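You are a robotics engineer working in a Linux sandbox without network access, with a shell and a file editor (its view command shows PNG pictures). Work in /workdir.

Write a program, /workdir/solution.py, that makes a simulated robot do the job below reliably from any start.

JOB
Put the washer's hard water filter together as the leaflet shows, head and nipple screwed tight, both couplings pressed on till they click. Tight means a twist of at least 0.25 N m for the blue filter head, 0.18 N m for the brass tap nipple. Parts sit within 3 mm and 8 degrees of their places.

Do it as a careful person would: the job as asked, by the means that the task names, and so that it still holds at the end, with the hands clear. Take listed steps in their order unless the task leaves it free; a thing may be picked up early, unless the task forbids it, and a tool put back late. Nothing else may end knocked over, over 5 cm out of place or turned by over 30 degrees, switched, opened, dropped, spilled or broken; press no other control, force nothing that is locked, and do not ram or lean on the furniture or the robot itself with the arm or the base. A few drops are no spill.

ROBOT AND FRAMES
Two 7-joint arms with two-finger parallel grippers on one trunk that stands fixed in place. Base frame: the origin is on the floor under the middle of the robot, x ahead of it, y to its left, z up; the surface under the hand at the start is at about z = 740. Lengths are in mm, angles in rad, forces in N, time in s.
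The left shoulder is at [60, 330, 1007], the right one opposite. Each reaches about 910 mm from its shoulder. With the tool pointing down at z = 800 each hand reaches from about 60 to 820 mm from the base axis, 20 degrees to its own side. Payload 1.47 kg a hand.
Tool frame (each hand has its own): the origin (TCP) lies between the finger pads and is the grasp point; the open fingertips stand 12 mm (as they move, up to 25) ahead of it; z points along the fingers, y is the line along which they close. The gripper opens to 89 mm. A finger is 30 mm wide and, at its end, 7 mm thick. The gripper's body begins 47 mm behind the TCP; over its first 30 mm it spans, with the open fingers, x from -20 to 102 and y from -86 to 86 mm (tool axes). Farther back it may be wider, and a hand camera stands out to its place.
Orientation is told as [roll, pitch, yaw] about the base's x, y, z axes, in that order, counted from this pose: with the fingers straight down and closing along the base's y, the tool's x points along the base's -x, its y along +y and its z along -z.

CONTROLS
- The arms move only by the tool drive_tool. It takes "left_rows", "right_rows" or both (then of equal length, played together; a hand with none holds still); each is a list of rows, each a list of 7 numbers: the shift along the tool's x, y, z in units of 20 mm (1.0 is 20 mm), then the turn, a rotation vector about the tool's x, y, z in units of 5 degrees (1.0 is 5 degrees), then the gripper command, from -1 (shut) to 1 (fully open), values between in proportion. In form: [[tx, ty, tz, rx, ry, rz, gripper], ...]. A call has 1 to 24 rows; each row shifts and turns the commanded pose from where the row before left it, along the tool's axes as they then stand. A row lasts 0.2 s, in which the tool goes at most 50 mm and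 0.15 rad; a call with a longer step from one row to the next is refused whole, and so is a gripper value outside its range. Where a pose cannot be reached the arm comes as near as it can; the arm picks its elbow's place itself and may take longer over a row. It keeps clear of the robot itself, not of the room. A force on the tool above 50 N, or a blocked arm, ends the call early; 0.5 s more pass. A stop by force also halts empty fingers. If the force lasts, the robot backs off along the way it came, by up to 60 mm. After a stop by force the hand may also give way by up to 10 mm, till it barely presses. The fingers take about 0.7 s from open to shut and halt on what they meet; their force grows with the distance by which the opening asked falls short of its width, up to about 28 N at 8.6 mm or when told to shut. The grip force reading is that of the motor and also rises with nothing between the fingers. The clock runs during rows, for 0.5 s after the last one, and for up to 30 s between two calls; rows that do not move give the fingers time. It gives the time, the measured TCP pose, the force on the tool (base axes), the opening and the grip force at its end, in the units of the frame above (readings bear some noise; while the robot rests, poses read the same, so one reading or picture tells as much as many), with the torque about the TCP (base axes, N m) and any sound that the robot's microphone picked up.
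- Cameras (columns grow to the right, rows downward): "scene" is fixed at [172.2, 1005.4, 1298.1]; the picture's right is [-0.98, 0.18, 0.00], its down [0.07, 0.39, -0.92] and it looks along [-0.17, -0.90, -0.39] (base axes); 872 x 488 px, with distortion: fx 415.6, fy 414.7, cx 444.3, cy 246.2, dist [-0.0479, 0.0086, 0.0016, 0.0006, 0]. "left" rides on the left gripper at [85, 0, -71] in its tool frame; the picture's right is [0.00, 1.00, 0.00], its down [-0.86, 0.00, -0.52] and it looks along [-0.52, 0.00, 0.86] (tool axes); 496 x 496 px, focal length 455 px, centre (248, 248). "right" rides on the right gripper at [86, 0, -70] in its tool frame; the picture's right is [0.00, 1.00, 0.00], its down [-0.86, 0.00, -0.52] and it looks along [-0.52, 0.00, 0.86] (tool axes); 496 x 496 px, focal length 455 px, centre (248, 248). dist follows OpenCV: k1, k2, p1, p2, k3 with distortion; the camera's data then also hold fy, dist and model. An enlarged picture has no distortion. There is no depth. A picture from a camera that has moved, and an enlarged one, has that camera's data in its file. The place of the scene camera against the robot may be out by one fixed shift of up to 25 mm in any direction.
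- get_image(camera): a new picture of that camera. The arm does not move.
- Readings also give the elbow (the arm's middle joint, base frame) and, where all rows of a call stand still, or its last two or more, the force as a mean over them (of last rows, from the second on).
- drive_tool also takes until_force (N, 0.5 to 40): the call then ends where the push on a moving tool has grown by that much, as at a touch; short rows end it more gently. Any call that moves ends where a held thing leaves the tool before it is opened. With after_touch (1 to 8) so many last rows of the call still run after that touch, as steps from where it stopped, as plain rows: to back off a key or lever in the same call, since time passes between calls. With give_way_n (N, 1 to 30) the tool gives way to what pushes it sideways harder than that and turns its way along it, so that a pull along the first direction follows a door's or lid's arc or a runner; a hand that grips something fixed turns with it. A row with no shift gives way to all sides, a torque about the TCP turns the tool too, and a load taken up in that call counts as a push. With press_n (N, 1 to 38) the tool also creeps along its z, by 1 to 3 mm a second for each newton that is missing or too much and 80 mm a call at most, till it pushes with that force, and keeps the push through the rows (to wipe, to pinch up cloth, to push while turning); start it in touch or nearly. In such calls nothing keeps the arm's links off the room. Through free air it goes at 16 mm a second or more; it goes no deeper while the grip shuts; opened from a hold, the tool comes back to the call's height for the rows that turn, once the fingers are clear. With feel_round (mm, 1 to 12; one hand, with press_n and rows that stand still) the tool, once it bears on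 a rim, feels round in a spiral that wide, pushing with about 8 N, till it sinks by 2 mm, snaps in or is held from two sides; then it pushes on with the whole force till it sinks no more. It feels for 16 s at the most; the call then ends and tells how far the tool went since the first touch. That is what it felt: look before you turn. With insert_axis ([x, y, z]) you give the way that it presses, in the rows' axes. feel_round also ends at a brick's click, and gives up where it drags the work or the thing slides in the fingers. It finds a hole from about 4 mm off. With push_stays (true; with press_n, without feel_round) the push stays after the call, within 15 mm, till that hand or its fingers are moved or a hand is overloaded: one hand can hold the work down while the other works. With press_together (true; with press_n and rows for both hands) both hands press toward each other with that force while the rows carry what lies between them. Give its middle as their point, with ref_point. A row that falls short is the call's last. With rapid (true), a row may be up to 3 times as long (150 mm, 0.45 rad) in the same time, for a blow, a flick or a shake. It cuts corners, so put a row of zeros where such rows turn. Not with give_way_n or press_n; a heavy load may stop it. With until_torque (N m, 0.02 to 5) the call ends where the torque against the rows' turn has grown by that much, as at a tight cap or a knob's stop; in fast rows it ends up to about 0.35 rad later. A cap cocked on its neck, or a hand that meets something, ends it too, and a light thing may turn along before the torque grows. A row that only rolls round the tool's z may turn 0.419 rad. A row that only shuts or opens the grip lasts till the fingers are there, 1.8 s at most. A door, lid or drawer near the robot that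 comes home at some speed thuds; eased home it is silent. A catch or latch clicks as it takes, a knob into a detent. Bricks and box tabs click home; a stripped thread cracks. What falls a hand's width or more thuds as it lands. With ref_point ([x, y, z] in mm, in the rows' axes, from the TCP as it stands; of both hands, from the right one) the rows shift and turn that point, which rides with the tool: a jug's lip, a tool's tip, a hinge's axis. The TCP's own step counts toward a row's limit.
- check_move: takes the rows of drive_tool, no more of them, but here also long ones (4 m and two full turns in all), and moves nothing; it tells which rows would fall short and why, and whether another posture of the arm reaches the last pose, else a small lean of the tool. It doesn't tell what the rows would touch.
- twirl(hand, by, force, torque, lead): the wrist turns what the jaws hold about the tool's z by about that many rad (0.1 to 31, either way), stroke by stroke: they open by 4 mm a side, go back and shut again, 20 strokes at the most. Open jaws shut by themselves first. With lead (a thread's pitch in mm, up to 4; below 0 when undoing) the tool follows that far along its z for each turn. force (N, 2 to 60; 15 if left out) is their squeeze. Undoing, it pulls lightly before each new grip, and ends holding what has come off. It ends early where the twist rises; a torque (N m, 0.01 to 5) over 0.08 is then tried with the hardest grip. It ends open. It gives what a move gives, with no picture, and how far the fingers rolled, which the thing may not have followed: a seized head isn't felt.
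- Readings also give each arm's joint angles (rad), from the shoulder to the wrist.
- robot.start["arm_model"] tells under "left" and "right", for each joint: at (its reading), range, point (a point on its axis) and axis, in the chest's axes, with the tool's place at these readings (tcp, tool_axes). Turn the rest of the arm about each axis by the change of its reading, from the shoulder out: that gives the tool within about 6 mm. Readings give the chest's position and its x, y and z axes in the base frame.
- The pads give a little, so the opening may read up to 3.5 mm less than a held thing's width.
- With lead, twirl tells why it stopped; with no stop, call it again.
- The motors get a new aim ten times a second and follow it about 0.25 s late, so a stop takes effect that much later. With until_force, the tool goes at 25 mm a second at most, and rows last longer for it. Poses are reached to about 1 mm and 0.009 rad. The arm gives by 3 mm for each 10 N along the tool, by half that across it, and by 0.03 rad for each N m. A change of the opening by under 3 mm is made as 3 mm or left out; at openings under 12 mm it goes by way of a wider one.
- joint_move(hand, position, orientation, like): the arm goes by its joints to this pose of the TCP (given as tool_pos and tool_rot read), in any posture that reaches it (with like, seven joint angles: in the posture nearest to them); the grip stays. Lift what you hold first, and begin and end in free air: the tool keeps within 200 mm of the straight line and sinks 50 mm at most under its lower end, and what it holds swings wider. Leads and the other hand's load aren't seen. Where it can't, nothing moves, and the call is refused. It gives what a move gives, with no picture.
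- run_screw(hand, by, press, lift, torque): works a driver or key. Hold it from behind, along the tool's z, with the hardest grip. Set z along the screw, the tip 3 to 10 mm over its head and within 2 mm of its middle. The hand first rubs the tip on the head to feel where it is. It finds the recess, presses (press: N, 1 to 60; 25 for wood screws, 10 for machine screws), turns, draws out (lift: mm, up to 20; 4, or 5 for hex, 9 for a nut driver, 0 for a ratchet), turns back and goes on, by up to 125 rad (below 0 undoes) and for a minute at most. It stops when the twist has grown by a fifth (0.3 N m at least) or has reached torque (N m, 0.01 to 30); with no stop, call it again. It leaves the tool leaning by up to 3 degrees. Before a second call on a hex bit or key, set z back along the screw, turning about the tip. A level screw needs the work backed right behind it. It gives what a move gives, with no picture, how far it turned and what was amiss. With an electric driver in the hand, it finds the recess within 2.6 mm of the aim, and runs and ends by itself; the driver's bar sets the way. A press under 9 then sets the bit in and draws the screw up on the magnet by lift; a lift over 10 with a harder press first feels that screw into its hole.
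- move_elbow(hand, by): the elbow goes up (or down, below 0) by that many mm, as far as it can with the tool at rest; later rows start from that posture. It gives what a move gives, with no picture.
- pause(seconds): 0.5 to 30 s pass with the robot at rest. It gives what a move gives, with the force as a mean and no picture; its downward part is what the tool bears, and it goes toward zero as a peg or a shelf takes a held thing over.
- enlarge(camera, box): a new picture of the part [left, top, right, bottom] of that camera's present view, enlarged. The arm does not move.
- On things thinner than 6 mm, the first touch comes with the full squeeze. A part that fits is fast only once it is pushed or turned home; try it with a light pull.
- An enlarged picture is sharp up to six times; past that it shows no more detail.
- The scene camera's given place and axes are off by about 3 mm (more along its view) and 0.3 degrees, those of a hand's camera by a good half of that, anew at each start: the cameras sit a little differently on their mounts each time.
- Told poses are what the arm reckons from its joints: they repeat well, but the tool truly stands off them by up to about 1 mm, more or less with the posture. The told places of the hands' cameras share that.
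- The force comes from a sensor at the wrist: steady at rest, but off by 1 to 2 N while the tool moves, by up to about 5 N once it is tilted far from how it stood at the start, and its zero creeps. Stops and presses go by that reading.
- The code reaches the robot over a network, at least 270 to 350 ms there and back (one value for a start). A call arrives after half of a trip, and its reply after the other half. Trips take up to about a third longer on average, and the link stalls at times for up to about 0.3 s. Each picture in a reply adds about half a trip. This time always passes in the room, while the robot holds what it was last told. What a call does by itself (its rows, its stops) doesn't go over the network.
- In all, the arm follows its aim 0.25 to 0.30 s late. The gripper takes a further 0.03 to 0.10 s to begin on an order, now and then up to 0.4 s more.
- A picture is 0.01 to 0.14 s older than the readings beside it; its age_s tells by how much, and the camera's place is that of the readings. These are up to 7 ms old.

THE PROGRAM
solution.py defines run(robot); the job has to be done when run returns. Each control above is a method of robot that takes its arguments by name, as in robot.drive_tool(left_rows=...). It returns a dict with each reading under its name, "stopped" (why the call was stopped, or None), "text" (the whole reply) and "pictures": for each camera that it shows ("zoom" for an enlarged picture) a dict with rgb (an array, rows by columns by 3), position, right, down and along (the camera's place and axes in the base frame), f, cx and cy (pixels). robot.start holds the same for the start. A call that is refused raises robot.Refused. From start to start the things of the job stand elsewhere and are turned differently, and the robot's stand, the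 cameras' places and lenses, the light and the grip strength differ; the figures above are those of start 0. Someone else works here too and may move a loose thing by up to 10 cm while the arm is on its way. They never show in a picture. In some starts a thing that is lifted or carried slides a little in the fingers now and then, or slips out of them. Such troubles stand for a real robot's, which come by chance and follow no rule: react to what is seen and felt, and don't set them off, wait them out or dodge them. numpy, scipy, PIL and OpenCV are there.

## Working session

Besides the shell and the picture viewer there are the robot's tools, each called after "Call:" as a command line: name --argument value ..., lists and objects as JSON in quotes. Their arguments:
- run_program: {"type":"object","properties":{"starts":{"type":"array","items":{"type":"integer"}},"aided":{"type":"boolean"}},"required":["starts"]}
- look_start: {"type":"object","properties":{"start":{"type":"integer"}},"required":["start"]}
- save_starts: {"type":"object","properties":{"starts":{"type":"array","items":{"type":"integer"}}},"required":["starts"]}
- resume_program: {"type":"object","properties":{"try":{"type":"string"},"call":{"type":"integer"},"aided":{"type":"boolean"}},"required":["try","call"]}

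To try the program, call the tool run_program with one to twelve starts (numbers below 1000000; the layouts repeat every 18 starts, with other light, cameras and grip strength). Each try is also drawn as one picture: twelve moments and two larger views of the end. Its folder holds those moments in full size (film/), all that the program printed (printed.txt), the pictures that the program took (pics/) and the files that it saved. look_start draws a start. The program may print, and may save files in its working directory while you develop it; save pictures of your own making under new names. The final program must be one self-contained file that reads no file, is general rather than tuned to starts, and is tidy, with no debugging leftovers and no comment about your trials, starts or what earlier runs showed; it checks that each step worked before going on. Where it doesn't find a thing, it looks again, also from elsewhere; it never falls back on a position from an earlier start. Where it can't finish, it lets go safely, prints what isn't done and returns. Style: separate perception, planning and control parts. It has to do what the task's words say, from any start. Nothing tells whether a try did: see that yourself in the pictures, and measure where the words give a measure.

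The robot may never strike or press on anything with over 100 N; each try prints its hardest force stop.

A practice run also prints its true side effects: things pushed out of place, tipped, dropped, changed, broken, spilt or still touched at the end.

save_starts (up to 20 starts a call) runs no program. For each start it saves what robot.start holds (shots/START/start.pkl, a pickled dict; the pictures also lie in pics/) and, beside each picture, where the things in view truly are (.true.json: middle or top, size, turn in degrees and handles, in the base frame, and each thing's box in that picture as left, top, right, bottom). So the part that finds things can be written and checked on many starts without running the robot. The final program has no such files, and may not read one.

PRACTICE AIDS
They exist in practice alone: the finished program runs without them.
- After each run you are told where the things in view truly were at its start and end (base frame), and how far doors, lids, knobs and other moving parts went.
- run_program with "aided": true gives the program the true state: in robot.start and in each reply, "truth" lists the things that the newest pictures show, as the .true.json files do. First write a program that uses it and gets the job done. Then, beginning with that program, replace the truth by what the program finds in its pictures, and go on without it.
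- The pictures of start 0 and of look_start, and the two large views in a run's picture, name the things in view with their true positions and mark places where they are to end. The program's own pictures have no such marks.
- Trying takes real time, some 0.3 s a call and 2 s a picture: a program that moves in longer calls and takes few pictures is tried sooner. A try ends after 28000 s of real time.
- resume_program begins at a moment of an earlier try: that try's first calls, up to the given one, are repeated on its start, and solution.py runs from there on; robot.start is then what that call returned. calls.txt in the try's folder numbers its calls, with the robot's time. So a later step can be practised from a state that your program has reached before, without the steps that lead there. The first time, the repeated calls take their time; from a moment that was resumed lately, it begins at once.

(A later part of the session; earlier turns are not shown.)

Call:
run_program --starts '[324,325,326,327,328,329,330,331,332,333,334,335]'

```text
start 324: the program ran to its end; ended at 1024 s after 451 calls; force stops 0; side effects: none; picture: runs/063_start324/film.png
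truly, at the start (base frame, mm): clear filter bowl middle [519.0, -184.0, 791.0], turned 158.0 degrees; steel strainer middle [378.0, -144.0, 746.0], turned 96.0 degrees; white pleated cartridge middle [436.0, -304.0, 758.0], turned -18.0 degrees; green divider middle [726.0, 39.0, 746.0], turned 150.0 degrees; orange descaler cartridge middle [394.0, 39.0, 753.0], turned -152.0 degrees; black sealing ring middle [543.0, -73.0, 755.0], turned -83.0 degrees; red screen washer middle [549.0, -495.0, 747.0], turned 160.0 degrees; blue filter head middle [634.0, -202.0, 755.0], turned -14.0 degrees; brass tap nipple middle [356.0, -380.0, 754.0], turned 145.0 degrees; yellow hose coupling middle [373.0, -299.0, 752.0], turned -140.0 degrees; grey hose coupling middle [439.0, -394.0, 752.0], turned -134.0 degrees; wooden ring rest middle [543.0, -73.0, 746.0], turned -83.0 degrees
truly, at the end (base frame, mm): clear filter bowl middle [513.0, 81.0, 791.0], turned 69.0 degrees; steel strainer middle [506.0, 62.0, 758.0], turned 100.0 degrees; white pleated cartridge middle [506.0, 62.0, 782.0], turned -20.0 degrees; green divider middle [506.0, 62.0, 806.0], turned 146.0 degrees; orange descaler cartridge middle [506.0, 62.0, 825.0], turned -164.0 degrees; black sealing ring middle [506.0, 63.0, 828.0], turned -83.0 degrees; blue filter head middle [506.0, 62.0, 846.0], turned -26.0 degrees; brass tap nipple middle [506.0, 62.0, 872.0], turned 107.0 degrees; yellow hose coupling middle [506.0, 62.0, 898.0], turned 112.0 degrees; grey hose coupling middle [526.0, 114.0, 775.0], turned -81.0 degrees
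Trying again: the fingers missed the white cartridge.
Trying again: the white cartridge is not where it was.
Trying again: the tap nipple has slipped.
The filter is put together.

start 325: the program ran to its end; ended at 946 s after 399 calls; force stops 0; side effects: none; picture: runs/063_start325/film.png
truly, at the start (base frame, mm): clear filter bowl middle [410.0, -29.0, 791.0], turned 119.0 degrees; steel strainer middle [657.0, -140.0, 746.0], turned -144.0 degrees; white pleated cartridge middle [466.0, 210.0, 758.0], turned -83.0 degrees; green divider middle [405.0, -309.0, 746.0], turned -61.0 degrees; orange descaler cartridge middle [448.0, 105.0, 753.0], turned 14.0 degrees; black sealing ring middle [554.0, 54.0, 755.0], turned -90.0 degrees; red screen washer middle [561.0, -92.0, 747.0], turned -81.0 degrees; blue filter head middle [521.0, -156.0, 755.0], turned -173.0 degrees; brass tap nipple middle [390.0, -167.0, 754.0], turned -122.0 degrees; yellow hose coupling middle [489.0, -326.0, 752.0], turned -106.0 degrees; grey hose coupling middle [615.0, -241.0, 752.0], turned -144.0 degrees; wooden ring rest middle [554.0, 54.0, 746.0], turned -90.0 degrees
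truly, at the end (base frame, mm): clear filter bowl middle [437.0, -18.0, 791.0], turned 76.0 degrees; steel strainer middle [432.0, -38.0, 758.0], turned -132.0 degrees; white pleated cartridge middle [432.0, -37.0, 782.0], turned -86.0 degrees; green divider middle [432.0, -37.0, 806.0], turned -61.0 degrees; orange descaler cartridge middle [432.0, -38.0, 825.0], turned 15.0 degrees; black sealing ring middle [432.0, -38.0, 828.0], turned -83.0 degrees; red screen washer middle [432.0, -38.0, 857.0], turned -76.0 degrees; blue filter head middle [432.0, -38.0, 846.0], turned 178.0 degrees; brass tap nipple middle [432.0, -38.0, 872.0], turned 18.0 degrees; grey hose coupling middle [446.0, 17.0, 775.0], turned 177.0 degrees
The filter is put together.

start 326: the program ran to its end; ended at 866 s after 367 calls; force stops 0; side effects: none; picture: runs/063_start326/film.png
truly, at the start (base frame, mm): clear filter bowl middle [487.0, -245.0, 791.0], turned -97.0 degrees; steel strainer middle [621.0, -31.0, 746.0], turned 12.0 degrees; white pleated cartridge middle [395.0, 6.0, 758.0], turned 134.0 degrees; green divider middle [518.0, 36.0, 746.0], turned 99.0 degrees; orange descaler cartridge middle [634.0, 185.0, 753.0], turned 106.0 degrees; black sealing ring middle [610.0, 77.0, 755.0], turned -82.0 degrees; red screen washer middle [549.0, -69.0, 747.0], turned -42.0 degrees; blue filter head middle [678.0, -250.0, 755.0], turned -15.0 degrees; brass tap nipple middle [679.0, -73.0, 754.0], turned 85.0 degrees; yellow hose coupling middle [501.0, -346.0, 752.0], turned 24.0 degrees; grey hose coupling middle [394.0, -89.0, 752.0], turned 152.0 degrees; wooden ring rest middle [610.0, 77.0, 746.0], turned -82.0 degrees
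truly, at the end (base frame, mm): clear filter bowl middle [445.0, 136.0, 791.0], turned 69.0 degrees; steel strainer middle [438.0, 117.0, 758.0], turned 17.0 degrees; white pleated cartridge middle [438.0, 117.0, 782.0], turned 142.0 degrees; green divider middle [438.0, 117.0, 806.0], turned 101.0 degrees; orange descaler cartridge middle [438.0, 117.0, 825.0], turned 98.0 degrees; black sealing ring middle [438.0, 117.0, 828.0], turned -84.0 degrees; red screen washer middle [437.0, 118.0, 857.0], turned -49.0 degrees; blue filter head middle [438.0, 118.0, 846.0], turned -27.0 degrees; brass tap nipple middle [438.0, 118.0, 872.0], turned -136.0 degrees; yellow hose coupling middle [438.0, 118.0, 898.0], turned 89.0 degrees; grey hose coupling middle [458.0, 170.0, 775.0], turned 145.0 degrees
The filter is put together.

start 327: the program ran to its end; ended at 1716 s after 703 calls; force stops 0; side effects: none; picture: runs/063_start327/film.png
truly, at the start (base frame, mm): clear filter bowl middle [427.0, -189.0, 791.0], turned 178.0 degrees; steel strainer middle [597.0, -159.0, 746.0], turned -6.0 degrees; white pleated cartridge middle [421.0, 139.0, 758.0], turned 92.0 degrees; green divider middle [458.0, 62.0, 746.0], turned -132.0 degrees; orange descaler cartridge middle [541.0, 236.0, 753.0], turned -10.0 degrees; black sealing ring middle [571.0, 31.0, 755.0], turned -74.0 degrees; red screen washer middle [475.0, -271.0, 747.0], turned -19.0 degrees; blue filter head middle [404.0, -81.0, 755.0], turned -97.0 degrees; brass tap nipple middle [616.0, -211.0, 754.0], turned 177.0 degrees; yellow hose coupling middle [438.0, -383.0, 752.0], turned 170.0 degrees; grey hose coupling middle [586.0, -359.0, 752.0], turned -152.0 degrees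; wooden ring rest middle [571.0, 31.0, 746.0], turned -74.0 degrees; leaflet middle [825.0, -19.0, 873.0], turned -70.0 degrees
truly, at the end (base frame, mm): clear filter bowl middle [413.0, -187.0, 791.0], turned 53.0 degrees; steel strainer middle [401.0, -203.0, 758.0], turned 0.0 degrees; white pleated cartridge middle [401.0, -203.0, 782.0], turned 40.0 degrees; green divider middle [401.0, -203.0, 806.0], turned -142.0 degrees; orange descaler cartridge middle [401.0, -203.0, 825.0], turned -20.0 degrees; black sealing ring middle [401.0, -204.0, 828.0], turned -78.0 degrees; blue filter head middle [401.0, -203.0, 846.0], turned -113.0 degrees; brass tap nipple middle [401.0, -203.0, 872.0], turned 32.0 degrees; yellow hose coupling middle [401.0, -203.0, 898.0], turned -51.0 degrees; grey hose coupling middle [435.0, -158.0, 775.0], turned 37.0 degrees
Trying again: the steel strainer is not on its seat.
Trying again: the steel strainer is not where it was.
Trying again: no way to get at the steel strainer.
Trying again: the steel strainer is not where it was.
Trying again: the steel strainer is not where it was.
Trying again: the steel strainer is not where it was.
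Trying again: the fingers missed the steel strainer.
Trying again: the fingers missed the steel strainer.
Trying again: the steel strainer is not where it was.
Trying again: no way to get at the steel strainer.
The filter is put together.

start 328: the program ran to its end; ended at 926 s after 394 calls; force stops 0; side effects: none; picture: runs/063_start328/film.png
truly, at the start (base frame, mm): clear filter bowl middle [603.0, -294.0, 791.0], turned -89.0 degrees; steel strainer middle [609.0, -168.0, 746.0], turned 10.0 degrees; white pleated cartridge middle [487.0, -291.0, 758.0], turned -59.0 degrees; green divider middle [670.0, -219.0, 746.0], turned -1.0 degrees; orange descaler cartridge middle [504.0, -207.0, 753.0], turned 176.0 degrees; black sealing ring middle [652.0, -2.0, 755.0], turned -69.0 degrees; red screen washer middle [693.0, -492.0, 747.0], turned 164.0 degrees; blue filter head middle [510.0, -437.0, 755.0], turned 42.0 degrees; brass tap nipple middle [755.0, -292.0, 754.0], turned -52.0 degrees; yellow hose coupling middle [476.0, -42.0, 752.0], turned 95.0 degrees; grey hose coupling middle [517.0, -141.0, 752.0], turned -164.0 degrees; wooden ring rest middle [652.0, -2.0, 746.0], turned -69.0 degrees
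truly, at the end (base frame, mm): clear filter bowl middle [539.0, 75.0, 791.0], turned 79.0 degrees; steel strainer middle [535.0, 55.0, 758.0], turned 7.0 degrees; white pleated cartridge middle [535.0, 55.0, 782.0], turned -57.0 degrees; green divider middle [535.0, 55.0, 806.0], turned 3.0 degrees; orange descaler cartridge middle [535.0, 55.0, 825.0], turned -177.0 degrees; black sealing ring middle [535.0, 54.0, 828.0], turned -68.0 degrees; blue filter head middle [535.0, 55.0, 846.0], turned 36.0 degrees; brass tap nipple middle [535.0, 55.0, 872.0], turned 69.0 degrees; yellow hose coupling middle [535.0, 55.0, 898.0], turned 80.0 degrees; grey hose coupling middle [546.0, 110.0, 775.0], turned -100.0 degrees
The filter is put together.

start 329: the program ran to its end; ended at 971 s after 426 calls; force stops 0; side effects: none; picture: runs/063_start329/film.png
truly, at the start (base frame, mm): clear filter bowl middle [700.0, -211.0, 791.0], turned -115.0 degrees; steel strainer middle [650.0, 156.0, 746.0], turned -124.0 degrees; white pleated cartridge middle [703.0, 90.0, 758.0], turned 7.0 degrees; green divider middle [539.0, -118.0, 746.0], turned -80.0 degrees; orange descaler cartridge middle [646.0, 245.0, 753.0], turned -144.0 degrees; black sealing ring middle [754.0, -6.0, 755.0], turned -72.0 degrees; red screen washer middle [563.0, -385.0, 747.0], turned 87.0 degrees; blue filter head middle [615.0, -41.0, 755.0], turned 134.0 degrees; brass tap nipple middle [500.0, -218.0, 754.0], turned 157.0 degrees; yellow hose coupling middle [605.0, -133.0, 752.0], turned -81.0 degrees; grey hose coupling middle [603.0, -428.0, 752.0], turned -145.0 degrees
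truly, at the end (base frame, mm): clear filter bowl middle [526.0, 37.0, 791.0], turned 74.0 degrees; steel strainer middle [521.0, 17.0, 758.0], turned -145.0 degrees; white pleated cartridge middle [520.0, 17.0, 782.0], turned -5.0 degrees; green divider middle [520.0, 17.0, 806.0], turned -78.0 degrees; orange descaler cartridge middle [521.0, 17.0, 825.0], turned -144.0 degrees; black sealing ring middle [520.0, 17.0, 828.0], turned -71.0 degrees; blue filter head middle [520.0, 18.0, 846.0], turned 115.0 degrees; yellow hose coupling middle [520.0, 18.0, 898.0], turned 101.0 degrees; grey hose coupling middle [536.0, 71.0, 775.0], turned -166.0 degrees
The filter is put together.

start 330: the program ran to its end; ended at 882 s after 381 calls; force stops 0; side effects: none; picture: runs/063_start330/film.png
truly, at the start (base frame, mm): clear filter bowl middle [630.0, -109.0, 791.0], turned -92.0 degrees; steel strainer middle [452.0, -100.0, 746.0], turned 119.0 degrees; white pleated cartridge middle [676.0, -233.0, 758.0], turned -46.0 degrees; green divider middle [581.0, 12.0, 746.0], turned -169.0 degrees; orange descaler cartridge middle [466.0, -175.0, 753.0], turned -162.0 degrees; black sealing ring middle [700.0, 13.0, 755.0], turned -91.0 degrees; red screen washer middle [508.0, -76.0, 747.0], turned -164.0 degrees; blue filter head middle [661.0, -382.0, 755.0], turned -74.0 degrees; brass tap nipple middle [543.0, -197.0, 754.0], turned -12.0 degrees; yellow hose coupling middle [708.0, -163.0, 752.0], turned 178.0 degrees; grey hose coupling middle [454.0, -358.0, 752.0], turned 86.0 degrees; wooden ring rest middle [700.0, 13.0, 746.0], turned -91.0 degrees
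truly, at the end (base frame, mm): clear filter bowl middle [485.0, 65.0, 791.0], turned 74.0 degrees; steel strainer middle [479.0, 47.0, 758.0], turned 117.0 degrees; white pleated cartridge middle [479.0, 47.0, 782.0], turned -43.0 degrees; green divider middle [479.0, 47.0, 806.0], turned -163.0 degrees; orange descaler cartridge middle [479.0, 46.0, 825.0], turned -147.0 degrees; black sealing ring middle [479.0, 46.0, 828.0], turned -90.0 degrees; red screen washer middle [479.0, 47.0, 857.0], turned -164.0 degrees; blue filter head middle [479.0, 46.0, 846.0], turned -84.0 degrees; brass tap nipple middle [479.0, 46.0, 872.0], turned -73.0 degrees; yellow hose coupling middle [479.0, 46.0, 898.0], turned 74.0 degrees; grey hose coupling middle [495.0, 100.0, 775.0], turned 150.0 degrees
The filter is put together.

start 331: the program ran to its end; ended at 904 s after 380 calls; force stops 0; side effects: none; picture: runs/063_start331/film.png
truly, at the start (base frame, mm): clear filter bowl middle [551.0, -101.0, 791.0], turned 41.0 degrees; steel strainer middle [428.0, -184.0, 746.0], turned 60.0 degrees; white pleated cartridge middle [589.0, 191.0, 758.0], turned -177.0 degrees; green divider middle [382.0, 59.0, 746.0], turned -66.0 degrees; orange descaler cartridge middle [669.0, -173.0, 753.0], turned 135.0 degrees; black sealing ring middle [717.0, 7.0, 755.0], turned -120.0 degrees; red screen washer middle [373.0, -126.0, 747.0], turned 120.0 degrees; blue filter head middle [537.0, 30.0, 755.0], turned 124.0 degrees; brass tap nipple middle [748.0, -89.0, 754.0], turned 107.0 degrees; yellow hose coupling middle [558.0, -245.0, 752.0], turned 148.0 degrees; grey hose coupling middle [549.0, -403.0, 752.0], turned 104.0 degrees; wooden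 ring rest middle [717.0, 7.0, 746.0], turned -120.0 degrees
truly, at the end (base frame, mm): clear filter bowl middle [445.0, -38.0, 791.0], turned 75.0 degrees; steel strainer middle [440.0, -57.0, 758.0], turned 62.0 degrees; white pleated cartridge middle [439.0, -56.0, 782.0], turned -176.0 degrees; green divider middle [440.0, -56.0, 806.0], turned -59.0 degrees; orange descaler cartridge middle [439.0, -57.0, 825.0], turned 134.0 degrees; black sealing ring middle [439.0, -56.0, 828.0], turned -119.0 degrees; red screen washer middle [440.0, -57.0, 857.0], turned 117.0 degrees; blue filter head middle [440.0, -57.0, 846.0], turned 115.0 degrees; brass tap nipple middle [440.0, -57.0, 872.0], turned 50.0 degrees; yellow hose coupling middle [440.0, -57.0, 898.0], turned 45.0 degrees; grey hose coupling middle [454.0, -3.0, 775.0], turned 151.0 degrees
The filter is put together.

start 332: the program ran to its end; ended at 929 s after 406 calls; force stops 0; side effects: none; picture: runs/063_start332/film.png
truly, at the start (base frame, mm): clear filter bowl middle [521.0, -108.0, 791.0], turned -37.0 degrees; steel strainer middle [558.0, 8.0, 746.0], turned 129.0 degrees; white pleated cartridge middle [495.0, 92.0, 758.0], turned 153.0 degrees; green divider middle [734.0, -261.0, 746.0], turned -144.0 degrees; orange descaler cartridge middle [668.0, -148.0, 753.0], turned 153.0 degrees; black sealing ring middle [622.0, 102.0, 755.0], turned -98.0 degrees; red screen washer middle [744.0, -356.0, 747.0], turned -15.0 degrees; blue filter head middle [631.0, -274.0, 755.0], turned 87.0 degrees; brass tap nipple middle [756.0, -174.0, 754.0], turned -119.0 degrees; yellow hose coupling middle [738.0, -93.0, 752.0], turned 1.0 degrees; grey hose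 coupling middle [505.0, -295.0, 752.0], turned -115.0 degrees; wooden ring rest middle [622.0, 102.0, 746.0], turned -98.0 degrees
truly, at the end (base frame, mm): clear filter bowl middle [511.0, -102.0, 791.0], turned 74.0 degrees; steel strainer middle [505.0, -121.0, 758.0], turned 143.0 degrees; white pleated cartridge middle [505.0, -121.0, 782.0], turned 154.0 degrees; green divider middle [505.0, -121.0, 806.0], turned -141.0 degrees; orange descaler cartridge middle [505.0, -121.0, 825.0], turned 148.0 degrees; black sealing ring middle [505.0, -121.0, 828.0], turned -116.0 degrees; blue filter head middle [505.0, -121.0, 846.0], turned 71.0 degrees; brass tap nipple middle [505.0, -121.0, 872.0], turned 82.0 degrees; yellow hose coupling middle [505.0, -121.0, 898.0], turned 103.0 degrees; grey hose coupling middle [521.0, -68.0, 775.0], turned 179.0 degrees
The filter is put together.

start 333: the program ran to its end; ended at 1085 s after 476 calls; force stops 0; side effects: none; picture: runs/063_start333/film.png
truly, at the start (base frame, mm): clear filter bowl middle [474.0, -361.0, 791.0], turned 57.0 degrees; steel strainer middle [448.0, 104.0, 746.0], turned 106.0 degrees; white pleated cartridge middle [400.0, -25.0, 758.0], turned 108.0 degrees; green divider middle [521.0, -232.0, 746.0], turned -121.0 degrees; orange descaler cartridge middle [585.0, 201.0, 753.0], turned -41.0 degrees; black sealing ring middle [607.0, 67.0, 755.0], turned -74.0 degrees; red screen washer middle [454.0, 17.0, 747.0], turned -67.0 degrees; blue filter head middle [615.0, -146.0, 755.0], turned 11.0 degrees; brass tap nipple middle [543.0, -75.0, 754.0], turned 125.0 degrees; yellow hose coupling middle [407.0, -156.0, 752.0], turned 172.0 degrees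; grey hose coupling middle [527.0, -170.0, 752.0], turned -109.0 degrees; wooden ring rest middle [607.0, 67.0, 746.0], turned -74.0 degrees
truly, at the end (base frame, mm): clear filter bowl middle [387.0, 196.0, 791.0], turned 78.0 degrees; steel strainer middle [383.0, 177.0, 758.0], turned 104.0 degrees; white pleated cartridge middle [383.0, 176.0, 782.0], turned 113.0 degrees; green divider middle [383.0, 177.0, 806.0], turned -105.0 degrees; orange descaler cartridge middle [383.0, 177.0, 825.0], turned -37.0 degrees; black sealing ring middle [383.0, 176.0, 828.0], turned -73.0 degrees; red screen washer middle [383.0, 176.0, 857.0], turned -60.0 degrees; blue filter head middle [383.0, 177.0, 846.0], turned -1.0 degrees; brass tap nipple middle [383.0, 177.0, 872.0], turned -70.0 degrees; yellow hose coupling middle [383.0, 177.0, 898.0], turned -42.0 degrees; grey hose coupling middle [394.0, 231.0, 775.0], turned -21.0 degrees
Trying again: the fingers missed the filter head.
Trying again: the filter head is not where it was.
Trying again: stopped (right hand): the arm was blocked; the commanded pose is now the measured one.
While clearing up: stopped (right hand): the arm was blocked (forearm on something outside); the commanded pose is now the measured one.
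The filter is put together.

start 334: the program ran to its end; ended at 939 s after 423 calls; force stops 0; side effects: none; picture: runs/063_start334/film.png
truly, at the start (base frame, mm): clear filter bowl middle [637.0, 179.0, 791.0], turned 166.0 degrees; steel strainer middle [435.0, 157.0, 746.0], turned -30.0 degrees; white pleated cartridge middle [535.0, -108.0, 758.0], turned 129.0 degrees; green divider middle [412.0, -24.0, 746.0], turned 111.0 degrees; orange descaler cartridge middle [494.0, -12.0, 753.0], turned 57.0 degrees; black sealing ring middle [635.0, -16.0, 755.0], turned -104.0 degrees; red screen washer middle [463.0, 73.0, 747.0], turned -126.0 degrees; blue filter head middle [623.0, -174.0, 755.0], turned -144.0 degrees; brass tap nipple middle [459.0, -262.0, 754.0], turned 17.0 degrees; yellow hose coupling middle [588.0, -357.0, 752.0], turned -156.0 degrees; grey hose coupling middle [575.0, -436.0, 752.0], turned -104.0 degrees; wooden ring rest middle [635.0, -16.0, 746.0], turned -104.0 degrees
truly, at the end (base frame, mm): clear filter bowl middle [448.0, -147.0, 791.0], turned 77.0 degrees; steel strainer middle [443.0, -166.0, 758.0], turned -11.0 degrees; white pleated cartridge middle [444.0, -166.0, 782.0], turned 135.0 degrees; green divider middle [444.0, -167.0, 806.0], turned 106.0 degrees; orange descaler cartridge middle [444.0, -166.0, 825.0], turned 61.0 degrees; black sealing ring middle [444.0, -166.0, 828.0], turned -103.0 degrees; red screen washer middle [444.0, -167.0, 857.0], turned -125.0 degrees; blue filter head middle [444.0, -166.0, 846.0], turned -156.0 degrees; yellow hose coupling middle [444.0, -166.0, 898.0], turned 107.0 degrees; grey hose coupling middle [457.0, -112.0, 775.0],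 turned 134.0 degrees
The filter is put together.

start 335: the program ran to its end; ended at 880 s after 385 calls; force stops 0; side effects: none; picture: runs/063_start335/film.png
truly, at the start (base frame, mm): clear filter bowl middle [349.0, -226.0, 791.0], turned 73.0 degrees; white pleated cartridge middle [553.0, -189.0, 758.0], turned 146.0 degrees; green divider middle [369.0, -92.0, 746.0], turned -137.0 degrees; orange descaler cartridge middle [469.0, -84.0, 753.0], turned -89.0 degrees; black sealing ring middle [569.0, -9.0, 755.0], turned -90.0 degrees; red screen washer middle [353.0, -395.0, 747.0], turned -34.0 degrees; blue filter head middle [555.0, -413.0, 755.0], turned -121.0 degrees; brass tap nipple middle [412.0, -336.0, 754.0], turned 72.0 degrees; yellow hose coupling middle [436.0, -194.0, 752.0], turned 163.0 degrees; grey hose coupling middle [282.0, -346.0, 752.0], turned 144.0 degrees; wooden ring rest middle [569.0, -9.0, 746.0], turned -90.0 degrees
truly, at the end (base frame, mm): clear filter bowl middle [425.0, 57.0, 791.0], turned 76.0 degrees; steel strainer middle [421.0, 37.0, 758.0], turned -110.0 degrees; white pleated cartridge middle [421.0, 37.0, 782.0], turned 152.0 degrees; green divider middle [420.0, 37.0, 806.0], turned -139.0 degrees; orange descaler cartridge middle [421.0, 37.0, 825.0], turned -87.0 degrees; black sealing ring middle [421.0, 36.0, 828.0], turned -88.0 degrees; blue filter head middle [420.0, 37.0, 846.0], turned -133.0 degrees; brass tap nipple middle [420.0, 37.0, 872.0], turned 50.0 degrees; yellow hose coupling middle [420.0, 37.0, 898.0], turned -29.0 degrees; grey hose coupling middle [434.0, 92.0, 775.0], turned 123.0 degrees; white guide roller middle [540.0, 470.0, 748.0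], turned -90.0 degrees; white guide roller middle [540.0, 420.0, 748.0], turned -90.0 degrees
The filter is put together.
```

```bash
cd /workdir; ls runs | tail -15; grep -n -i "blocked\|leant\|hardest" runs/063_start333/log.txt | head; wc -l runs/063_start333/log.txt; cat runs/063_start333/printed.txt | head -40
```

```text
062_start6
062_start7
062_start9
063_start324
063_start325
063_start326
063_start327
063_start328
063_start329
063_start330
063_start331
063_start332
063_start333
063_start334
063_start335
436: 363  876.0     R joint [402.3, -159.7, 942.7] h48 l50 dq0.37 F [0.0, 0.5, -0.3] T [-0.05, 0.0, 0.0] o 26.0 the right forearm leant on something, up to 17 N | stops so far: 1 | stopped (right hand): the arm was blocked; the commanded pose is now the measured one
438: 364  877.8 TROUBLE Blocked stopped (right hand): the arm was blocked; the commanded pose is now the measured one
440: 365  882.0     R rows6 g15 f15 [378.4, -183.9, 895.6] h48 l49 F [0.1, 0.4, -0.3] T [-0.02, 0.01, 0.0] o 26.0 the right forearm leant on something, up to 74 N | hardest press of base, trunk or arm so far: 73 N | stops so far: 2 | stopped in row 6 (right hand): the arm was blocked (forearm on something outside); the commanded pose is now the measured one
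444: 366  885.2     R joint [379.0, -183.4, 909.7] h48 l49 dq0.18 F [0.0, 0.2, -0.1] T [-0.04, 0.02, -0.01] o 26.0 the right forearm leant on something, up to 21 N | hardest press of base, trunk or arm so far: 73 N | stops so far: 3 | stopped (right hand): the arm was blocked (forearm on something outside); the commanded pose is now the measured one
445: 367  886.5     R joint [378.3, -184.0, 895.8] h48 l49 dq0.02 F [0.0, 0.3, -0.5] T [-0.01, -0.02, 0.0] o 26.0 hardest press of base, trunk or arm so far: 73 N | stops so far: 3
446: 367  886.5 TROUBLE Blocked stopped (right hand): the arm was blocked (forearm on something outside); the commanded pose is now the measured one
449: 368  888.9     R joint [464.6, -107.2, 797.8] h120 l49 dq0.00 F [-0.1, 0.1, 0.2] T [-0.04, -0.03, 0.02] o 26.0 hardest press of base, trunk or arm so far: 73 N | stops so far: 3
450: 369  892.1     R rows13 g15 f3.5 [464.3, -107.1, 769.9] h120 l49 F [0.1, 0.2, 0.9] T [-0.05, -0.02, 0.03] o 26.0 hardest press of base, trunk or arm so far: 73 N | stops so far: 3 | stopped in row 10 
451: 370  893.4     R rows1 g44 [464.2, -107.1, 769.9] h120 l49 F [0.0, 0.0, 0.5] T [-0.06, -0.03, 0.03] o 44.0 hardest press of base, trunk or arm so far: 73 N | stops so far: 3
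452: 371  895.8     R rows7 g44 [492.1, -156.2, 819.5] h120 l49 F [0.1, 0.0, 0.3] T [-0.03, 0.0, 0.03] o 44.5 hardest press of base, trunk or arm so far: 73 N | stops so far: 3
564 runs/063_start333/log.txt
Trying again: the fingers missed the filter head.
Trying again: the filter head is not where it was.
Trying again: stopped (right hand): the arm was blocked; the commanded pose is now the measured one.
While clearing up: stopped (right hand): the arm was blocked (forearm on something outside); the commanded pose is now the measured one.
The filter is put together.
```

```bash
cd /workdir; cat src/0_head.py src/5_job.py
```

```text
"""Put the washer's hard water filter together, in the order of its leaflet.

Sections: geometry, the parts, perception, planning, control, the job.
Lengths are in mm and angles in rad; places are in the base frame unless said otherwise.
"""
from collections import Counter
from contextlib import suppress
from dataclasses import dataclass, field, replace
from functools import cached_property, lru_cache
from itertools import cycle, islice, product
from operator import attrgetter

import cv2
import numpy as np
from scipy import ndimage
from scipy.optimize import least_squares
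from scipy.spatial.transform import Rotation

# =====================================================================================
# Geometry
# =====================================================================================

TABLE = 740.0
UP = np.array([0.0, 0.0, 1.0])
TOOL_DOWN = np.diag([-1.0, 1.0, -1.0])
DEG = np.pi / 180
HEADINGS = np.arange(0, 360, 15) * DEG
LONGEST_AT = 18.08  # the opening at which the fingers reach farthest


class Trouble(Exception):
    """Something did not go as planned; the step may be tried again."""


class NoWay(Trouble):
    """The planner finds no way to do it."""


class Hidden(Trouble):
    """What marks a seat does not show in the picture."""


class Replan(Trouble):
    """A close look showed a thing otherwise than it was planned for."""


def unit(v):
    v = np.asarray(v, float)
    return v / np.maximum(np.linalg.norm(v, axis=-1, keepdims=True), 1e-12)


def level(heading):
    """The level unit vector with this heading."""
    return np.array([np.cos(heading), np.sin(heading), 0.0])


def heading_of(v):
    return float(np.arctan2(v[1], v[0]))


def wrap(angle):
    return (angle + np.pi) % (2 * np.pi) - np.pi


def at_height(point, z):
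    return np.array([point[0], point[1], z], float)


def level_distance(a, b):
    return float(np.hypot(a[0] - b[0], a[1] - b[1]))


def turn(rotation_vector):
    return Rotation.from_rotvec(rotation_vector).as_matrix()


def turn_between(start, end):
    """The rotation vector, in base axes, that takes one orientation to another."""
    return Rotation.from_matrix(end @ start.T).as_rotvec()


def angle_between(a, b):
    return float(np.arccos(np.clip(unit(a) @ unit(b), -1, 1)))


@dataclass(frozen=True)
class Pose:
    """A place and an orientation, whose columns are the x, y and z axes."""

    p: np.ndarray
    R: np.ndarray

    def __matmul__(self, other):
        return Pose(self.p + self.R @ other.p, self.R @ other.R)

    def inverse(self):
        return Pose(-self.R.T @ self.p, self.R.T)

    def apply(self, points):
        return self.p + np.asarray(points, float) @ self.R.T

    def shifted(self, by):
        return Pose(self.p + by, self.R)

    def rolled(self, angle):
        return Pose(self.p, self.R @ turn(angle * UP))

    @property
    def z(self):
        return self.R[:, 2]


def tilted(heading, tilt=0.0):
    """The orientation whose z axis leans by `tilt` from the vertical toward `heading`."""
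    return turn(heading * UP) @ turn([0.0, tilt, 0.0])


def tool_axes(heading, lean=0.0, side=0.0):
    """A tool that points down with its camera toward `heading`.

    With `lean` the hand leans toward its camera, with `side` toward one of its fingers.
    """
    return tilted(heading, lean) @ turn([np.pi + side, 0.0, 0.0])


def finger_reach(opening=LONGEST_AT):
    """How far the fingertips stand ahead of the TCP; they swing on parallel links."""
    return np.sqrt(55.0 ** 2 - ((np.asarray(opening) - LONGEST_AT) / 2) ** 2) - 30.04


# =====================================================================================
# The job
# =====================================================================================


class Job:
    """Works through the leaflet, checking each step and trying it again if need be."""

    TRIES = 12
    PATIENCE = 3  # tries at fetching a part before the bowl is taken out of its way

    def __init__(self, robot):
        link = Link(robot)
        self.world = World()
        self.planner = Planner(self.world, (Hand(link, "left"), Hand(link, "right")))
        self.mover = Mover(self.planner)
        self.scout = Scout(self.world, self.mover)
        self.worker = Worker(self.world, self.mover, self.scout)
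        self.done = []
        self.fetches = Counter()

    def persist(self, action, *arguments):
        """Do something, making things safe and starting it anew after each mishap."""
        tries = 0.0
        while tries < self.TRIES:
            try:
                return action(*arguments)
            except Replan:
                tries += 0.3
            except Trouble as trouble:
                tries += 1.0
                print(f"Trying again: {trouble}.")
                self.tidy(self.worker.make_safe)
        raise Trouble("too many tries")

    @staticmethod
    def tidy(action, *arguments):
        try:
            action(*arguments)
        except Trouble as trouble:
            print(f"While clearing up: {trouble}.")

    def station_bowl(self):
        """See to it that the bowl stands where both hands can work on it."""
        bowl = self.scout.locate(BOWL)
        moved = self.world.station is None or level_distance(self.world.spigot.middle, self.world.station) > 15
        if bowl.propped or moved and NIPPLE not in self.world.fast:
            move = self.planner.move_to_station()
            if move:
                self.worker.move(*move)
            self.world.station = self.world.spigot.middle

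    def make_room(self, part):
        """Take the bowl, or else the nearest loose part, away from a part that may lie against it."""
        base = self.world.things[BOWL].pose.apply([20, 0, 0])
        if not self.scout.search(part) or level_distance(self.world.things[part].middle, base) < 110:
            self.worker.move(*self.planner.move_to_station(elsewhere=True))
            self.world.last_seen[part] = base
        else:
            for neighbour in self.world.neighbours(part)[:1]:
                self.worker.move(*self.planner.shift(neighbour))

    def find(self, step):
        """Make sure that the part is known to be on the table, or on its seat, where it may have fallen."""
        part = step.part
        self.fetches[part] += 1
        if self.fetches[part] % self.PATIENCE == 0:
            self.make_room(part)
        if not self.scout.search(part):
            if not (self.scout.peer_in(step)[0] if step.drops_in else self.scout.inspect(step).match > FAIR_MATCH):
                raise Trouble(f"the {part.name} is nowhere to be seen")
            self.world.fitted[part] = step.lodged

    def prepare(self, thing):
        """Stand a part up, or shift it to where that or taking it is easier."""
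        try:
            grasp, goals_for = self.planner.prepare(thing, any_way=self.fetches[thing.part] >= self.PATIENCE)
        except NoWay:
            self.world.forget(thing.part)
            raise
        if thing.part is WASHER:
            self.scout.calibrate(grasp.hand)
        self.worker.move(grasp, goals_for)

    def fetch(self, step):
        """Get the part into a hand, upright."""
        for _ in range(8):
            thing = self.scout.locate(step.part)
            grasp = self.planner.grasp_to_fit(thing, step) if thing.upright and not self.world.perched(thing) else None
            with suppress(Replan):
                if grasp:
                    self.scout.calibrate(grasp.hand)
                    self.worker.take(grasp)
                    return grasp.hand
                self.prepare(thing)
        raise Trouble(f"the {step.part.name} does not stay upright")

    def missing(self, part):
        """A part is not on its seat: take note of it and have the step done anew."""
        del self.world.fitted[part]
        raise Trouble(f"the {part.name} is not on its seat")

    def settle_in(self, step):
        """See to it that a part which drops into a hollow has done so."""
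        for _ in range(4):
            shows, sticks_out = self.scout.peer_in(step)
            if not shows and self.scout.search(step.part):
                self.missing(step.part)
            if not sticks_out:
                return
            self.worker.tamp(step)
        raise Trouble(f"the {step.part.name} does not drop in")

    def work_home(self, step):
        """Screw or press a part on its seat till it is fast and is seen to be home.

        A coupling whose click went unheard counts as fast once further presses no longer move it.
        """
        part = step.part
        for turns in range(4):
            seen = self.scout.inspect(step)
            if seen.match < FAIR_MATCH:
                seen = self.scout.inspect(step)
            if seen.match < FAIR_MATCH:
                self.missing(part)
            height = self.world.fitted[part] = max(seen.pose.p[2] - TABLE, step.home)
            fast = part is RING or part in self.world.fast or step.clicks and turns > 1
            if fast and height < step.home + (5.5 if step.clicks else 3) and seen.tilt < 8 * DEG:
                return
            if seen.tilt > 27 * DEG or turns and (part is RING or step.pitch and height > step.lodged - 2):
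                self.worker.take_off(step, seen)
                raise Trouble(f"the {part.name} sat askew")
            if part is RING:
                self.worker.smooth_down(step, seen)
            elif step.pitch:
                self.station_bowl()
                self.worker.screw(step)
            else:
                self.worker.press_again(step, seen)
        raise Trouble(f"the {part.name} does not go home")

    def fit(self, step):
        """One step of the leaflet: put the part on its seat, work it home and see that it is."""
        part = step.part
        self.worker.unload()
        if self.scout.locate(BOWL).propped:
            self.station_bowl()
        if part not in self.world.fitted:
            self.find(step)
        if part not in self.world.fitted:
            self.station_bowl()
            self.scout.calibrate(self.worker.right)
            self.worker.seat(self.fetch(step), step)
        if step.drops_in:
            self.settle_in(step)
        else:
            self.work_home(step)
        self.world.fitted[part] = step.home

    def run(self):
        try:
            self.persist(self.scout.survey)
            for step in LEAFLET[len(self.done):]:
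                self.persist(self.fit, step)
                self.done.append(step)
        except Trouble as trouble:
            print(f"Giving up: {trouble}.")
        for hand in self.planner.hands:
            self.tidy(self.mover.park, hand)
        undone = [step.part.name for step in LEAFLET if step not in self.done]
        print(f"Not fitted: {', '.join(undone)}." if undone else "The filter is put together.")


def run(robot):
    Job(robot).run()
```

```bash
cd /workdir; sed -n 395,470p runs/063_start333/log.txt | cut -c1-260
```

```text
 332  731.5   fit_landmark p89 tap nipple m0.77 at [382.2 177.1 877.1] tilt 0.0 h78 moved [ 1.1  0.1 -0. ] 
 333  734.0     R rows1 g40 [381.9, 176.6, 955.1] h60 l0 F [0.1, 0.2, 0.1] T [-0.04, 0.01, 0.02] o 39.5 
 334  737.9     R rows10 g40 f5 [382.4, 177.2, 894.7] h60 l0 F [0.1, 0.4, 0.1] T [-0.05, 0.01, 0.02] o 39.5 
 335  739.2     R rows1 g17 [382.0, 177.3, 894.7] h60 l0 F [-0.7, 0.6, 0.5] T [-0.03, 0.03, 0.02] o 27.5 
 336  768.6     R twirl [382.4, 177.9, 892.6] h-38 l0 F [0.3, 0.1, 0.1] T [-0.01, 0.04, 0.02] o 41.5 fingers rolled: 7.994 | strokes: 4
 337  769.6     R rows1 g42 [382.5, 177.9, 892.6] h-38 l0 F [0.1, 0.1, -0.1] T [-0.03, 0.02, 0.01] o 41.5 
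 338  807.5     R twirl [382.0, 177.7, 891.0] h44 l0 F [0.2, 0.3, 0.1] T [-0.05, 0.02, 0.02] o 41.2 fingers rolled: 7.994 | strokes: 4
 339  808.6     R rows1 g41 [382.0, 176.8, 889.8] h44 l0 F [-0.2, 0.3, 0.1] T [-0.02, -0.01, 0.02] o 41.2 
 340  833.9     R twirl [382.2, 177.8, 889.3] h88 l0 F [-0.2, -0.1, 0.2] T [0.01, -0.03, 0.03] o 41.5 fingers rolled: 3.194 | strokes: 4 | stopped: the twist at the wrist rose to the torque asked for
 341  835.0     R rows1 g40 [382.3, 177.8, 889.3] h88 l0 F [-0.1, 0.0, 0.1] T [-0.01, -0.01, 0.03] o 41.5 
 342  836.4     R rows7 g40 [382.0, 178.2, 897.3] h88 l0 F [0.1, 0.2, 0.0] T [-0.03, 0.02, 0.02] o 41.5 right hand out of reach, approached as far as the arm can: row 2 (row 2: the arm would meet the other arm; short by 11.0 mm and 0.0 rad)
 343  839.1     R joint [279.4, -365.2, 1079.9] h80 l0 dq0.03 F [-0.1, -0.1, 0.3] T [0.0, -0.01, 0.03] o 41.5 
 344  840.4     L rows1 g78 [392.5, 232.0, 768.1] h78 l37 F [-0.4, -0.2, 0.4] T [0.07, -0.05, 0.05] o 77.2 
 345  842.7     L rows7 g78 [401.4, 276.1, 828.2] h78 l37 F [0.1, -0.3, 0.6] T [0.09, 0.0, 0.01] o 77.2 
 345  842.7 INSPECT tap nipple
 346  844.0     L rows1 g89 [401.4, 276.1, 828.2] h78 l37 F [-0.3, -0.4, 0.3] T [0.08, -0.04, 0.04] o 88.8 
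 347  845.9     L joint [429.5, 200.0, 1060.1] h-17 l0 dq0.01 F [-0.2, -0.3, 0.8] T [0.04, -0.02, 0.01] o 88.8 
 348  848.7     L joint [287.8, 126.2, 953.2] h-152 l24 dq0.01 F [-0.5, -0.4, 0.3] T [0.06, -0.04, 0.02] o 88.8 
 349  848.7   recheck p90 filter bowl m0.72 at [381.6 178.2 791. ] tilt 0.0 h79 moved [-0.6  1.  -0. ] 
 350  848.7   fit_height p91 tap nipple m0.67 at [381.5 178.8 871.5] tilt 0.4 h79 moved [-0.1  0.6 -5. ] 
 350  848.7 FIT yellow coupling
 350  848.7 STATION_BOWL
 350  848.7 TAKE right yellow coupling cost 11.5
 351  853.4     L joint [259.8, 529.9, 1080.1] h-50 l0 dq0.05 F [-0.6, -0.5, 0.4] T [0.09, -0.09, 0.02] o 88.8 
 352  856.9     R joint [365.8, -204.3, 817.5] h49 l50 dq0.02 F [0.2, 0.3, 0.1] T [-0.04, 0.04, 0.03] o 41.5 
 353  858.5     R rows1 g44 [366.1, -204.0, 817.8] h49 l50 F [0.3, 0.3, 0.2] T [-0.05, 0.06, 0.03] o 44.5 
 354  858.5   recheck p92 yellow coupling m0.85 at [ 407.  -155.9  752.1] tilt 99.6 h-132 moved [-3.1 -1.7  0. ] 
 355  860.5     R rows1 g44 [370.3, -197.1, 808.1] h48 l50 F [0.2, 0.4, -0.2] T [-0.02, 0.0, 0.01] o 44.5 
 356  864.5     R rows10 g44 f5 [401.1, -162.4, 769.5] h48 l50 F [0.1, 0.2, -0.2] T [-0.01, 0.0, 0.01] o 44.5 
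 357  866.1     R rows1 g15 [401.0, -162.6, 769.6] h48 l50 F [0.0, 0.3, -0.1] T [-0.04, 0.01, 0.0] o 26.0 
 358  867.6     R rows3 g15 [401.2, -162.7, 797.8] h48 l50 F [0.0, 0.2, -0.1] T [-0.02, 0.01, 0.02] o 26.0 
 359  867.6   fit_in_hand p93 yellow coupling m0.70 at [ 407.1 -156.4  780. ] tilt 101.1 h-132 moved [-0.4 -0.5  0. ] 
 359  867.6 SET_DOWN right yellow coupling@[ 460.  -160.   765.5] t14 h120 
 359  867.6 REFUSED joint_move right [ 468.5 -174.8  802.9] [  0.  -36.7 120. ] [0.1 0.4 0.  2.1 0.7 1.1 0.7] it found no way there; nothing moved
 359  867.6 REFUSED joint_move right [ 468.5 -174.8  835. ] [  0.  -36.7 120. ] [0.1 0.3 0.  2.1 0.7 1.1 0.7] it found no way there; nothing moved
 360  870.5     R joint [400.9, -162.4, 835.4] h48 l50 dq0.03 F [0.0, 0.3, -0.4] T [0.0, -0.02, 0.01] o 26.0 
 360  870.5 REFUSED joint_move right [ 468.5 -174.8  802.9] [  0.  -36.7 120. ] [0.1 0.4 0.  2.1 0.7 1.1 0.7] it found no way there; nothing moved
 361  872.3     R joint [400.7, -162.6, 874.9] h48 l50 dq0.03 F [0.3, 0.4, -0.4] T [-0.02, 0.01, 0.02] o 26.0 
 361  872.3 REFUSED joint_move right [ 468.5 -174.8  875. ] [  0.  -36.7 120. ] [0.1 0.2 0.  2.1 0.6 1.2 0.8] it found no way there; nothing moved
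 362  873.7     R joint [400.8, -162.6, 874.8] h48 l50 dq0.03 F [0.2, 0.4, -0.3] T [-0.02, 0.01, 0.01] o 26.0 
 362  873.7 REFUSED joint_move right [ 468.5 -174.8  925. ] [  0.  -36.7 120. ] [0.1 0.1 0.  2.1 0.6 1.3 0.9] it found no way there; nothing moved
 363  876.0     R joint [402.3, -159.7, 942.7] h48 l50 dq0.37 F [0.0, 0.5, -0.3] T [-0.05, 0.0, 0.0] o 26.0 the right forearm leant on something, up to 17 N | stops so far: 1 | stopped (right hand): the arm was blocked; the commanded pose is now the measured o
 364  877.8     R joint [401.0, -162.3, 874.9] h48 l50 dq0.01 F [-0.2, 0.4, 0.0] T [-0.06, 0.0, -0.02] o 26.0 stops so far: 1
 364  877.8 TROUBLE Blocked stopped (right hand): the arm was blocked; the commanded pose is now the measured one
 364  877.8 MAKE_SAFE
 365  882.0     R rows6 g15 f15 [378.4, -183.9, 895.6] h48 l49 F [0.1, 0.4, -0.3] T [-0.02, 0.01, 0.0] o 26.0 the right forearm leant on something, up to 74 N | hardest press of base, trunk or arm so far: 73 N | stops so far: 2 | stopped in row 6 (right hand):
 365  882.0 SET_DOWN right yellow coupling@[ 460. -180.  752.] t100 h120
 365  882.0 REFUSED joint_move right [ 456.  -173.   797.7] [  0.  49. 120.] [ 0.7  0.3  0.   2.3 -1.   1.1  2.5] it found no way there; nothing moved
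 365  882.0 REFUSED joint_move right [ 456. -173.  835.] [  0.  49. 120.] [ 0.7  0.3  0.   2.3 -1.   1.1  2.5] it found no way there; nothing moved
 366  885.2     R joint [379.0, -183.4, 909.7] h48 l49 dq0.18 F [0.0, 0.2, -0.1] T [-0.04, 0.02, -0.01] o 26.0 the right forearm leant on something, up to 21 N | hardest press of base, trunk or arm so far: 73 N | stops so far: 3 | stopped (right hand): the arm
 367  886.5     R joint [378.3, -184.0, 895.8] h48 l49 dq0.02 F [0.0, 0.3, -0.5] T [-0.01, -0.02, 0.0] o 26.0 hardest press of base, trunk or arm so far: 73 N | stops so far: 3
 367  886.5 TROUBLE Blocked stopped (right hand): the arm was blocked (forearm on something outside); the commanded pose is now the measured one
 367  886.5 FIT yellow coupling
 367  886.5 SET_DOWN right yellow coupling@[ 460. -100.  752.] t100 h-60
 368  888.9     R joint [464.6, -107.2, 797.8] h120 l49 dq0.00 F [-0.1, 0.1, 0.2] T [-0.04, -0.03, 0.02] o 26.0 hardest press of base, trunk or arm so far: 73 N | stops so far: 3
 369  892.1     R rows13 g15 f3.5 [464.3, -107.1, 769.9] h120 l49 F [0.1, 0.2, 0.9] T [-0.05, -0.02, 0.03] o 26.0 hardest press of base, trunk or arm so far: 73 N | stops so far: 3 | stopped in row 10 
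 370  893.4     R rows1 g44 [464.2, -107.1, 769.9] h120 l49 F [0.0, 0.0, 0.5] T [-0.06, -0.03, 0.03] o 44.0 hardest press of base, trunk or arm so far: 73 N | stops so far: 3
 371  895.8     R rows7 g44 [492.1, -156.2, 819.5] h120 l49 F [0.1, 0.0, 0.3] T [-0.03, 0.0, 0.03] o 44.5 hardest press of base, trunk or arm so far: 73 N | stops so far: 3
 371  895.8 STATION_BOWL
 371  895.8 TAKE right yellow coupling cost 3.6
 372  901.1     R joint [484.1, -142.5, 832.0] h-60 l35 dq0.03 F [-0.1, 0.0, 0.2] T [-0.03, -0.01, 0.03] o 44.0 hardest press of base, trunk or arm so far: 73 N | stops so far: 3
 373  901.1   recheck p94 yellow coupling m0.79 at [459.9 -99.4 752.1] tilt 99.1 h-60 moved [-0.1  0.6  0.1] 
 374  902.9     R rows1 g44 [479.4, -134.7, 820.1] h-60 l35 F [-0.2, 0.0, 0.2] T [-0.02, -0.02, 0.02] o 44.0 hardest press of base, trunk or arm so far: 73 N | stops so far: 3
 375  906.9     R rows10 g44 f5 [462.8, -104.2, 770.8] h-60 l35 F [-0.2, -0.2, -0.2] T [0.04, 0.0, 0.01] o 44.5 hardest press of base, trunk or arm so far: 73 N | stops so far: 3
 376  908.4     R rows1 g15 [463.0, -104.3, 771.5] h-60 l35 F [0.1, -0.1, 2.4] T [-0.01, 0.02, 0.03] o 26.0 hardest press of base, trunk or arm so far: 73 N | stops so far: 3
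 377  909.9     R rows3 g15 [462.4, -104.5, 798.9] h-60 l35 F [-0.1, 0.1, 0.2] T [-0.06, -0.02, 0.02] o 26.0 hardest press of base, trunk or arm so far: 73 N | stops so far: 3
 378  909.9   fit_in_hand p95 yellow coupling m0.62 at [459.5 -98.5 779.1] tilt 99.7 h-60 moved [-0.5  0.9  0. ] 
 378  909.9 SET_DOWN right yellow coupling@[ 460.  -100.   765.5] t14 h120 
 378  909.9 REFUSED joint_move right [ 469.5 -116.4  801.8] [  0.   50.7 -60. ] [ 0.1  0.5  0.   2.   0.9  1.2 -2.5] it found no way there; nothing moved
 378  909.9 REFUSED joint_move right [ 469.5 -116.4  835. ] [  0.   50.7 -60. ] [ 0.1  0.4  0.   2.   0.8  1.3 -2.5] it found no way there; nothing moved
 378  909.9 REFUSED joint_move right [ 469.5 -116.4  875. ] [  0.   50.7 -60. ] [ 0.1  0.4  0.   2.   0.8  1.3 -2.4] it found no way there; nothing moved
 379  913.1     R joint [462.1, -104.9, 875.5] h-60 l35 dq0.01 F [0.0, 0.1, 0.1] T [-0.04, -0.01, 0.04] o 26.0 hardest press of base, trunk or arm so far: 73 N | stops so far: 3
 380  918.2     R joint [469.9, -116.5, 874.9] h120 l51 dq0.01 F [0.2, -0.1, 0.3] T [-0.04, -0.01, 0.03] o 26.0 hardest press of base, trunk or arm so far: 73 N | stops so far: 3
 381  919.5     R joint [469.8, -116.4, 801.3] h120 l51 dq0.01 F [-0.1, -0.3, -0.2] T [0.02, -0.02, 0.0] o 26.0 hardest press of base, trunk or arm so far: 73 N | stops so far: 3
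 382  923.1     R rows13 g15 f3.5 [469.6, -116.5, 772.2] h120 l51 F [0.1, -0.2, 0.8] T [-0.04, -0.04, 0.01] o 26.0 hardest press of base, trunk or arm so far: 73 N | stops so far: 3 | stopped in row 12 
 383  924.5     R rows1 g44 [469.4, -116.4, 772.2] h120 l51 F [-0.2, -0.1, 0.5] T [-0.05, -0.04, 0.0] o 44.0 hardest press of base, trunk or arm so far: 73 N | stops so far: 3
```

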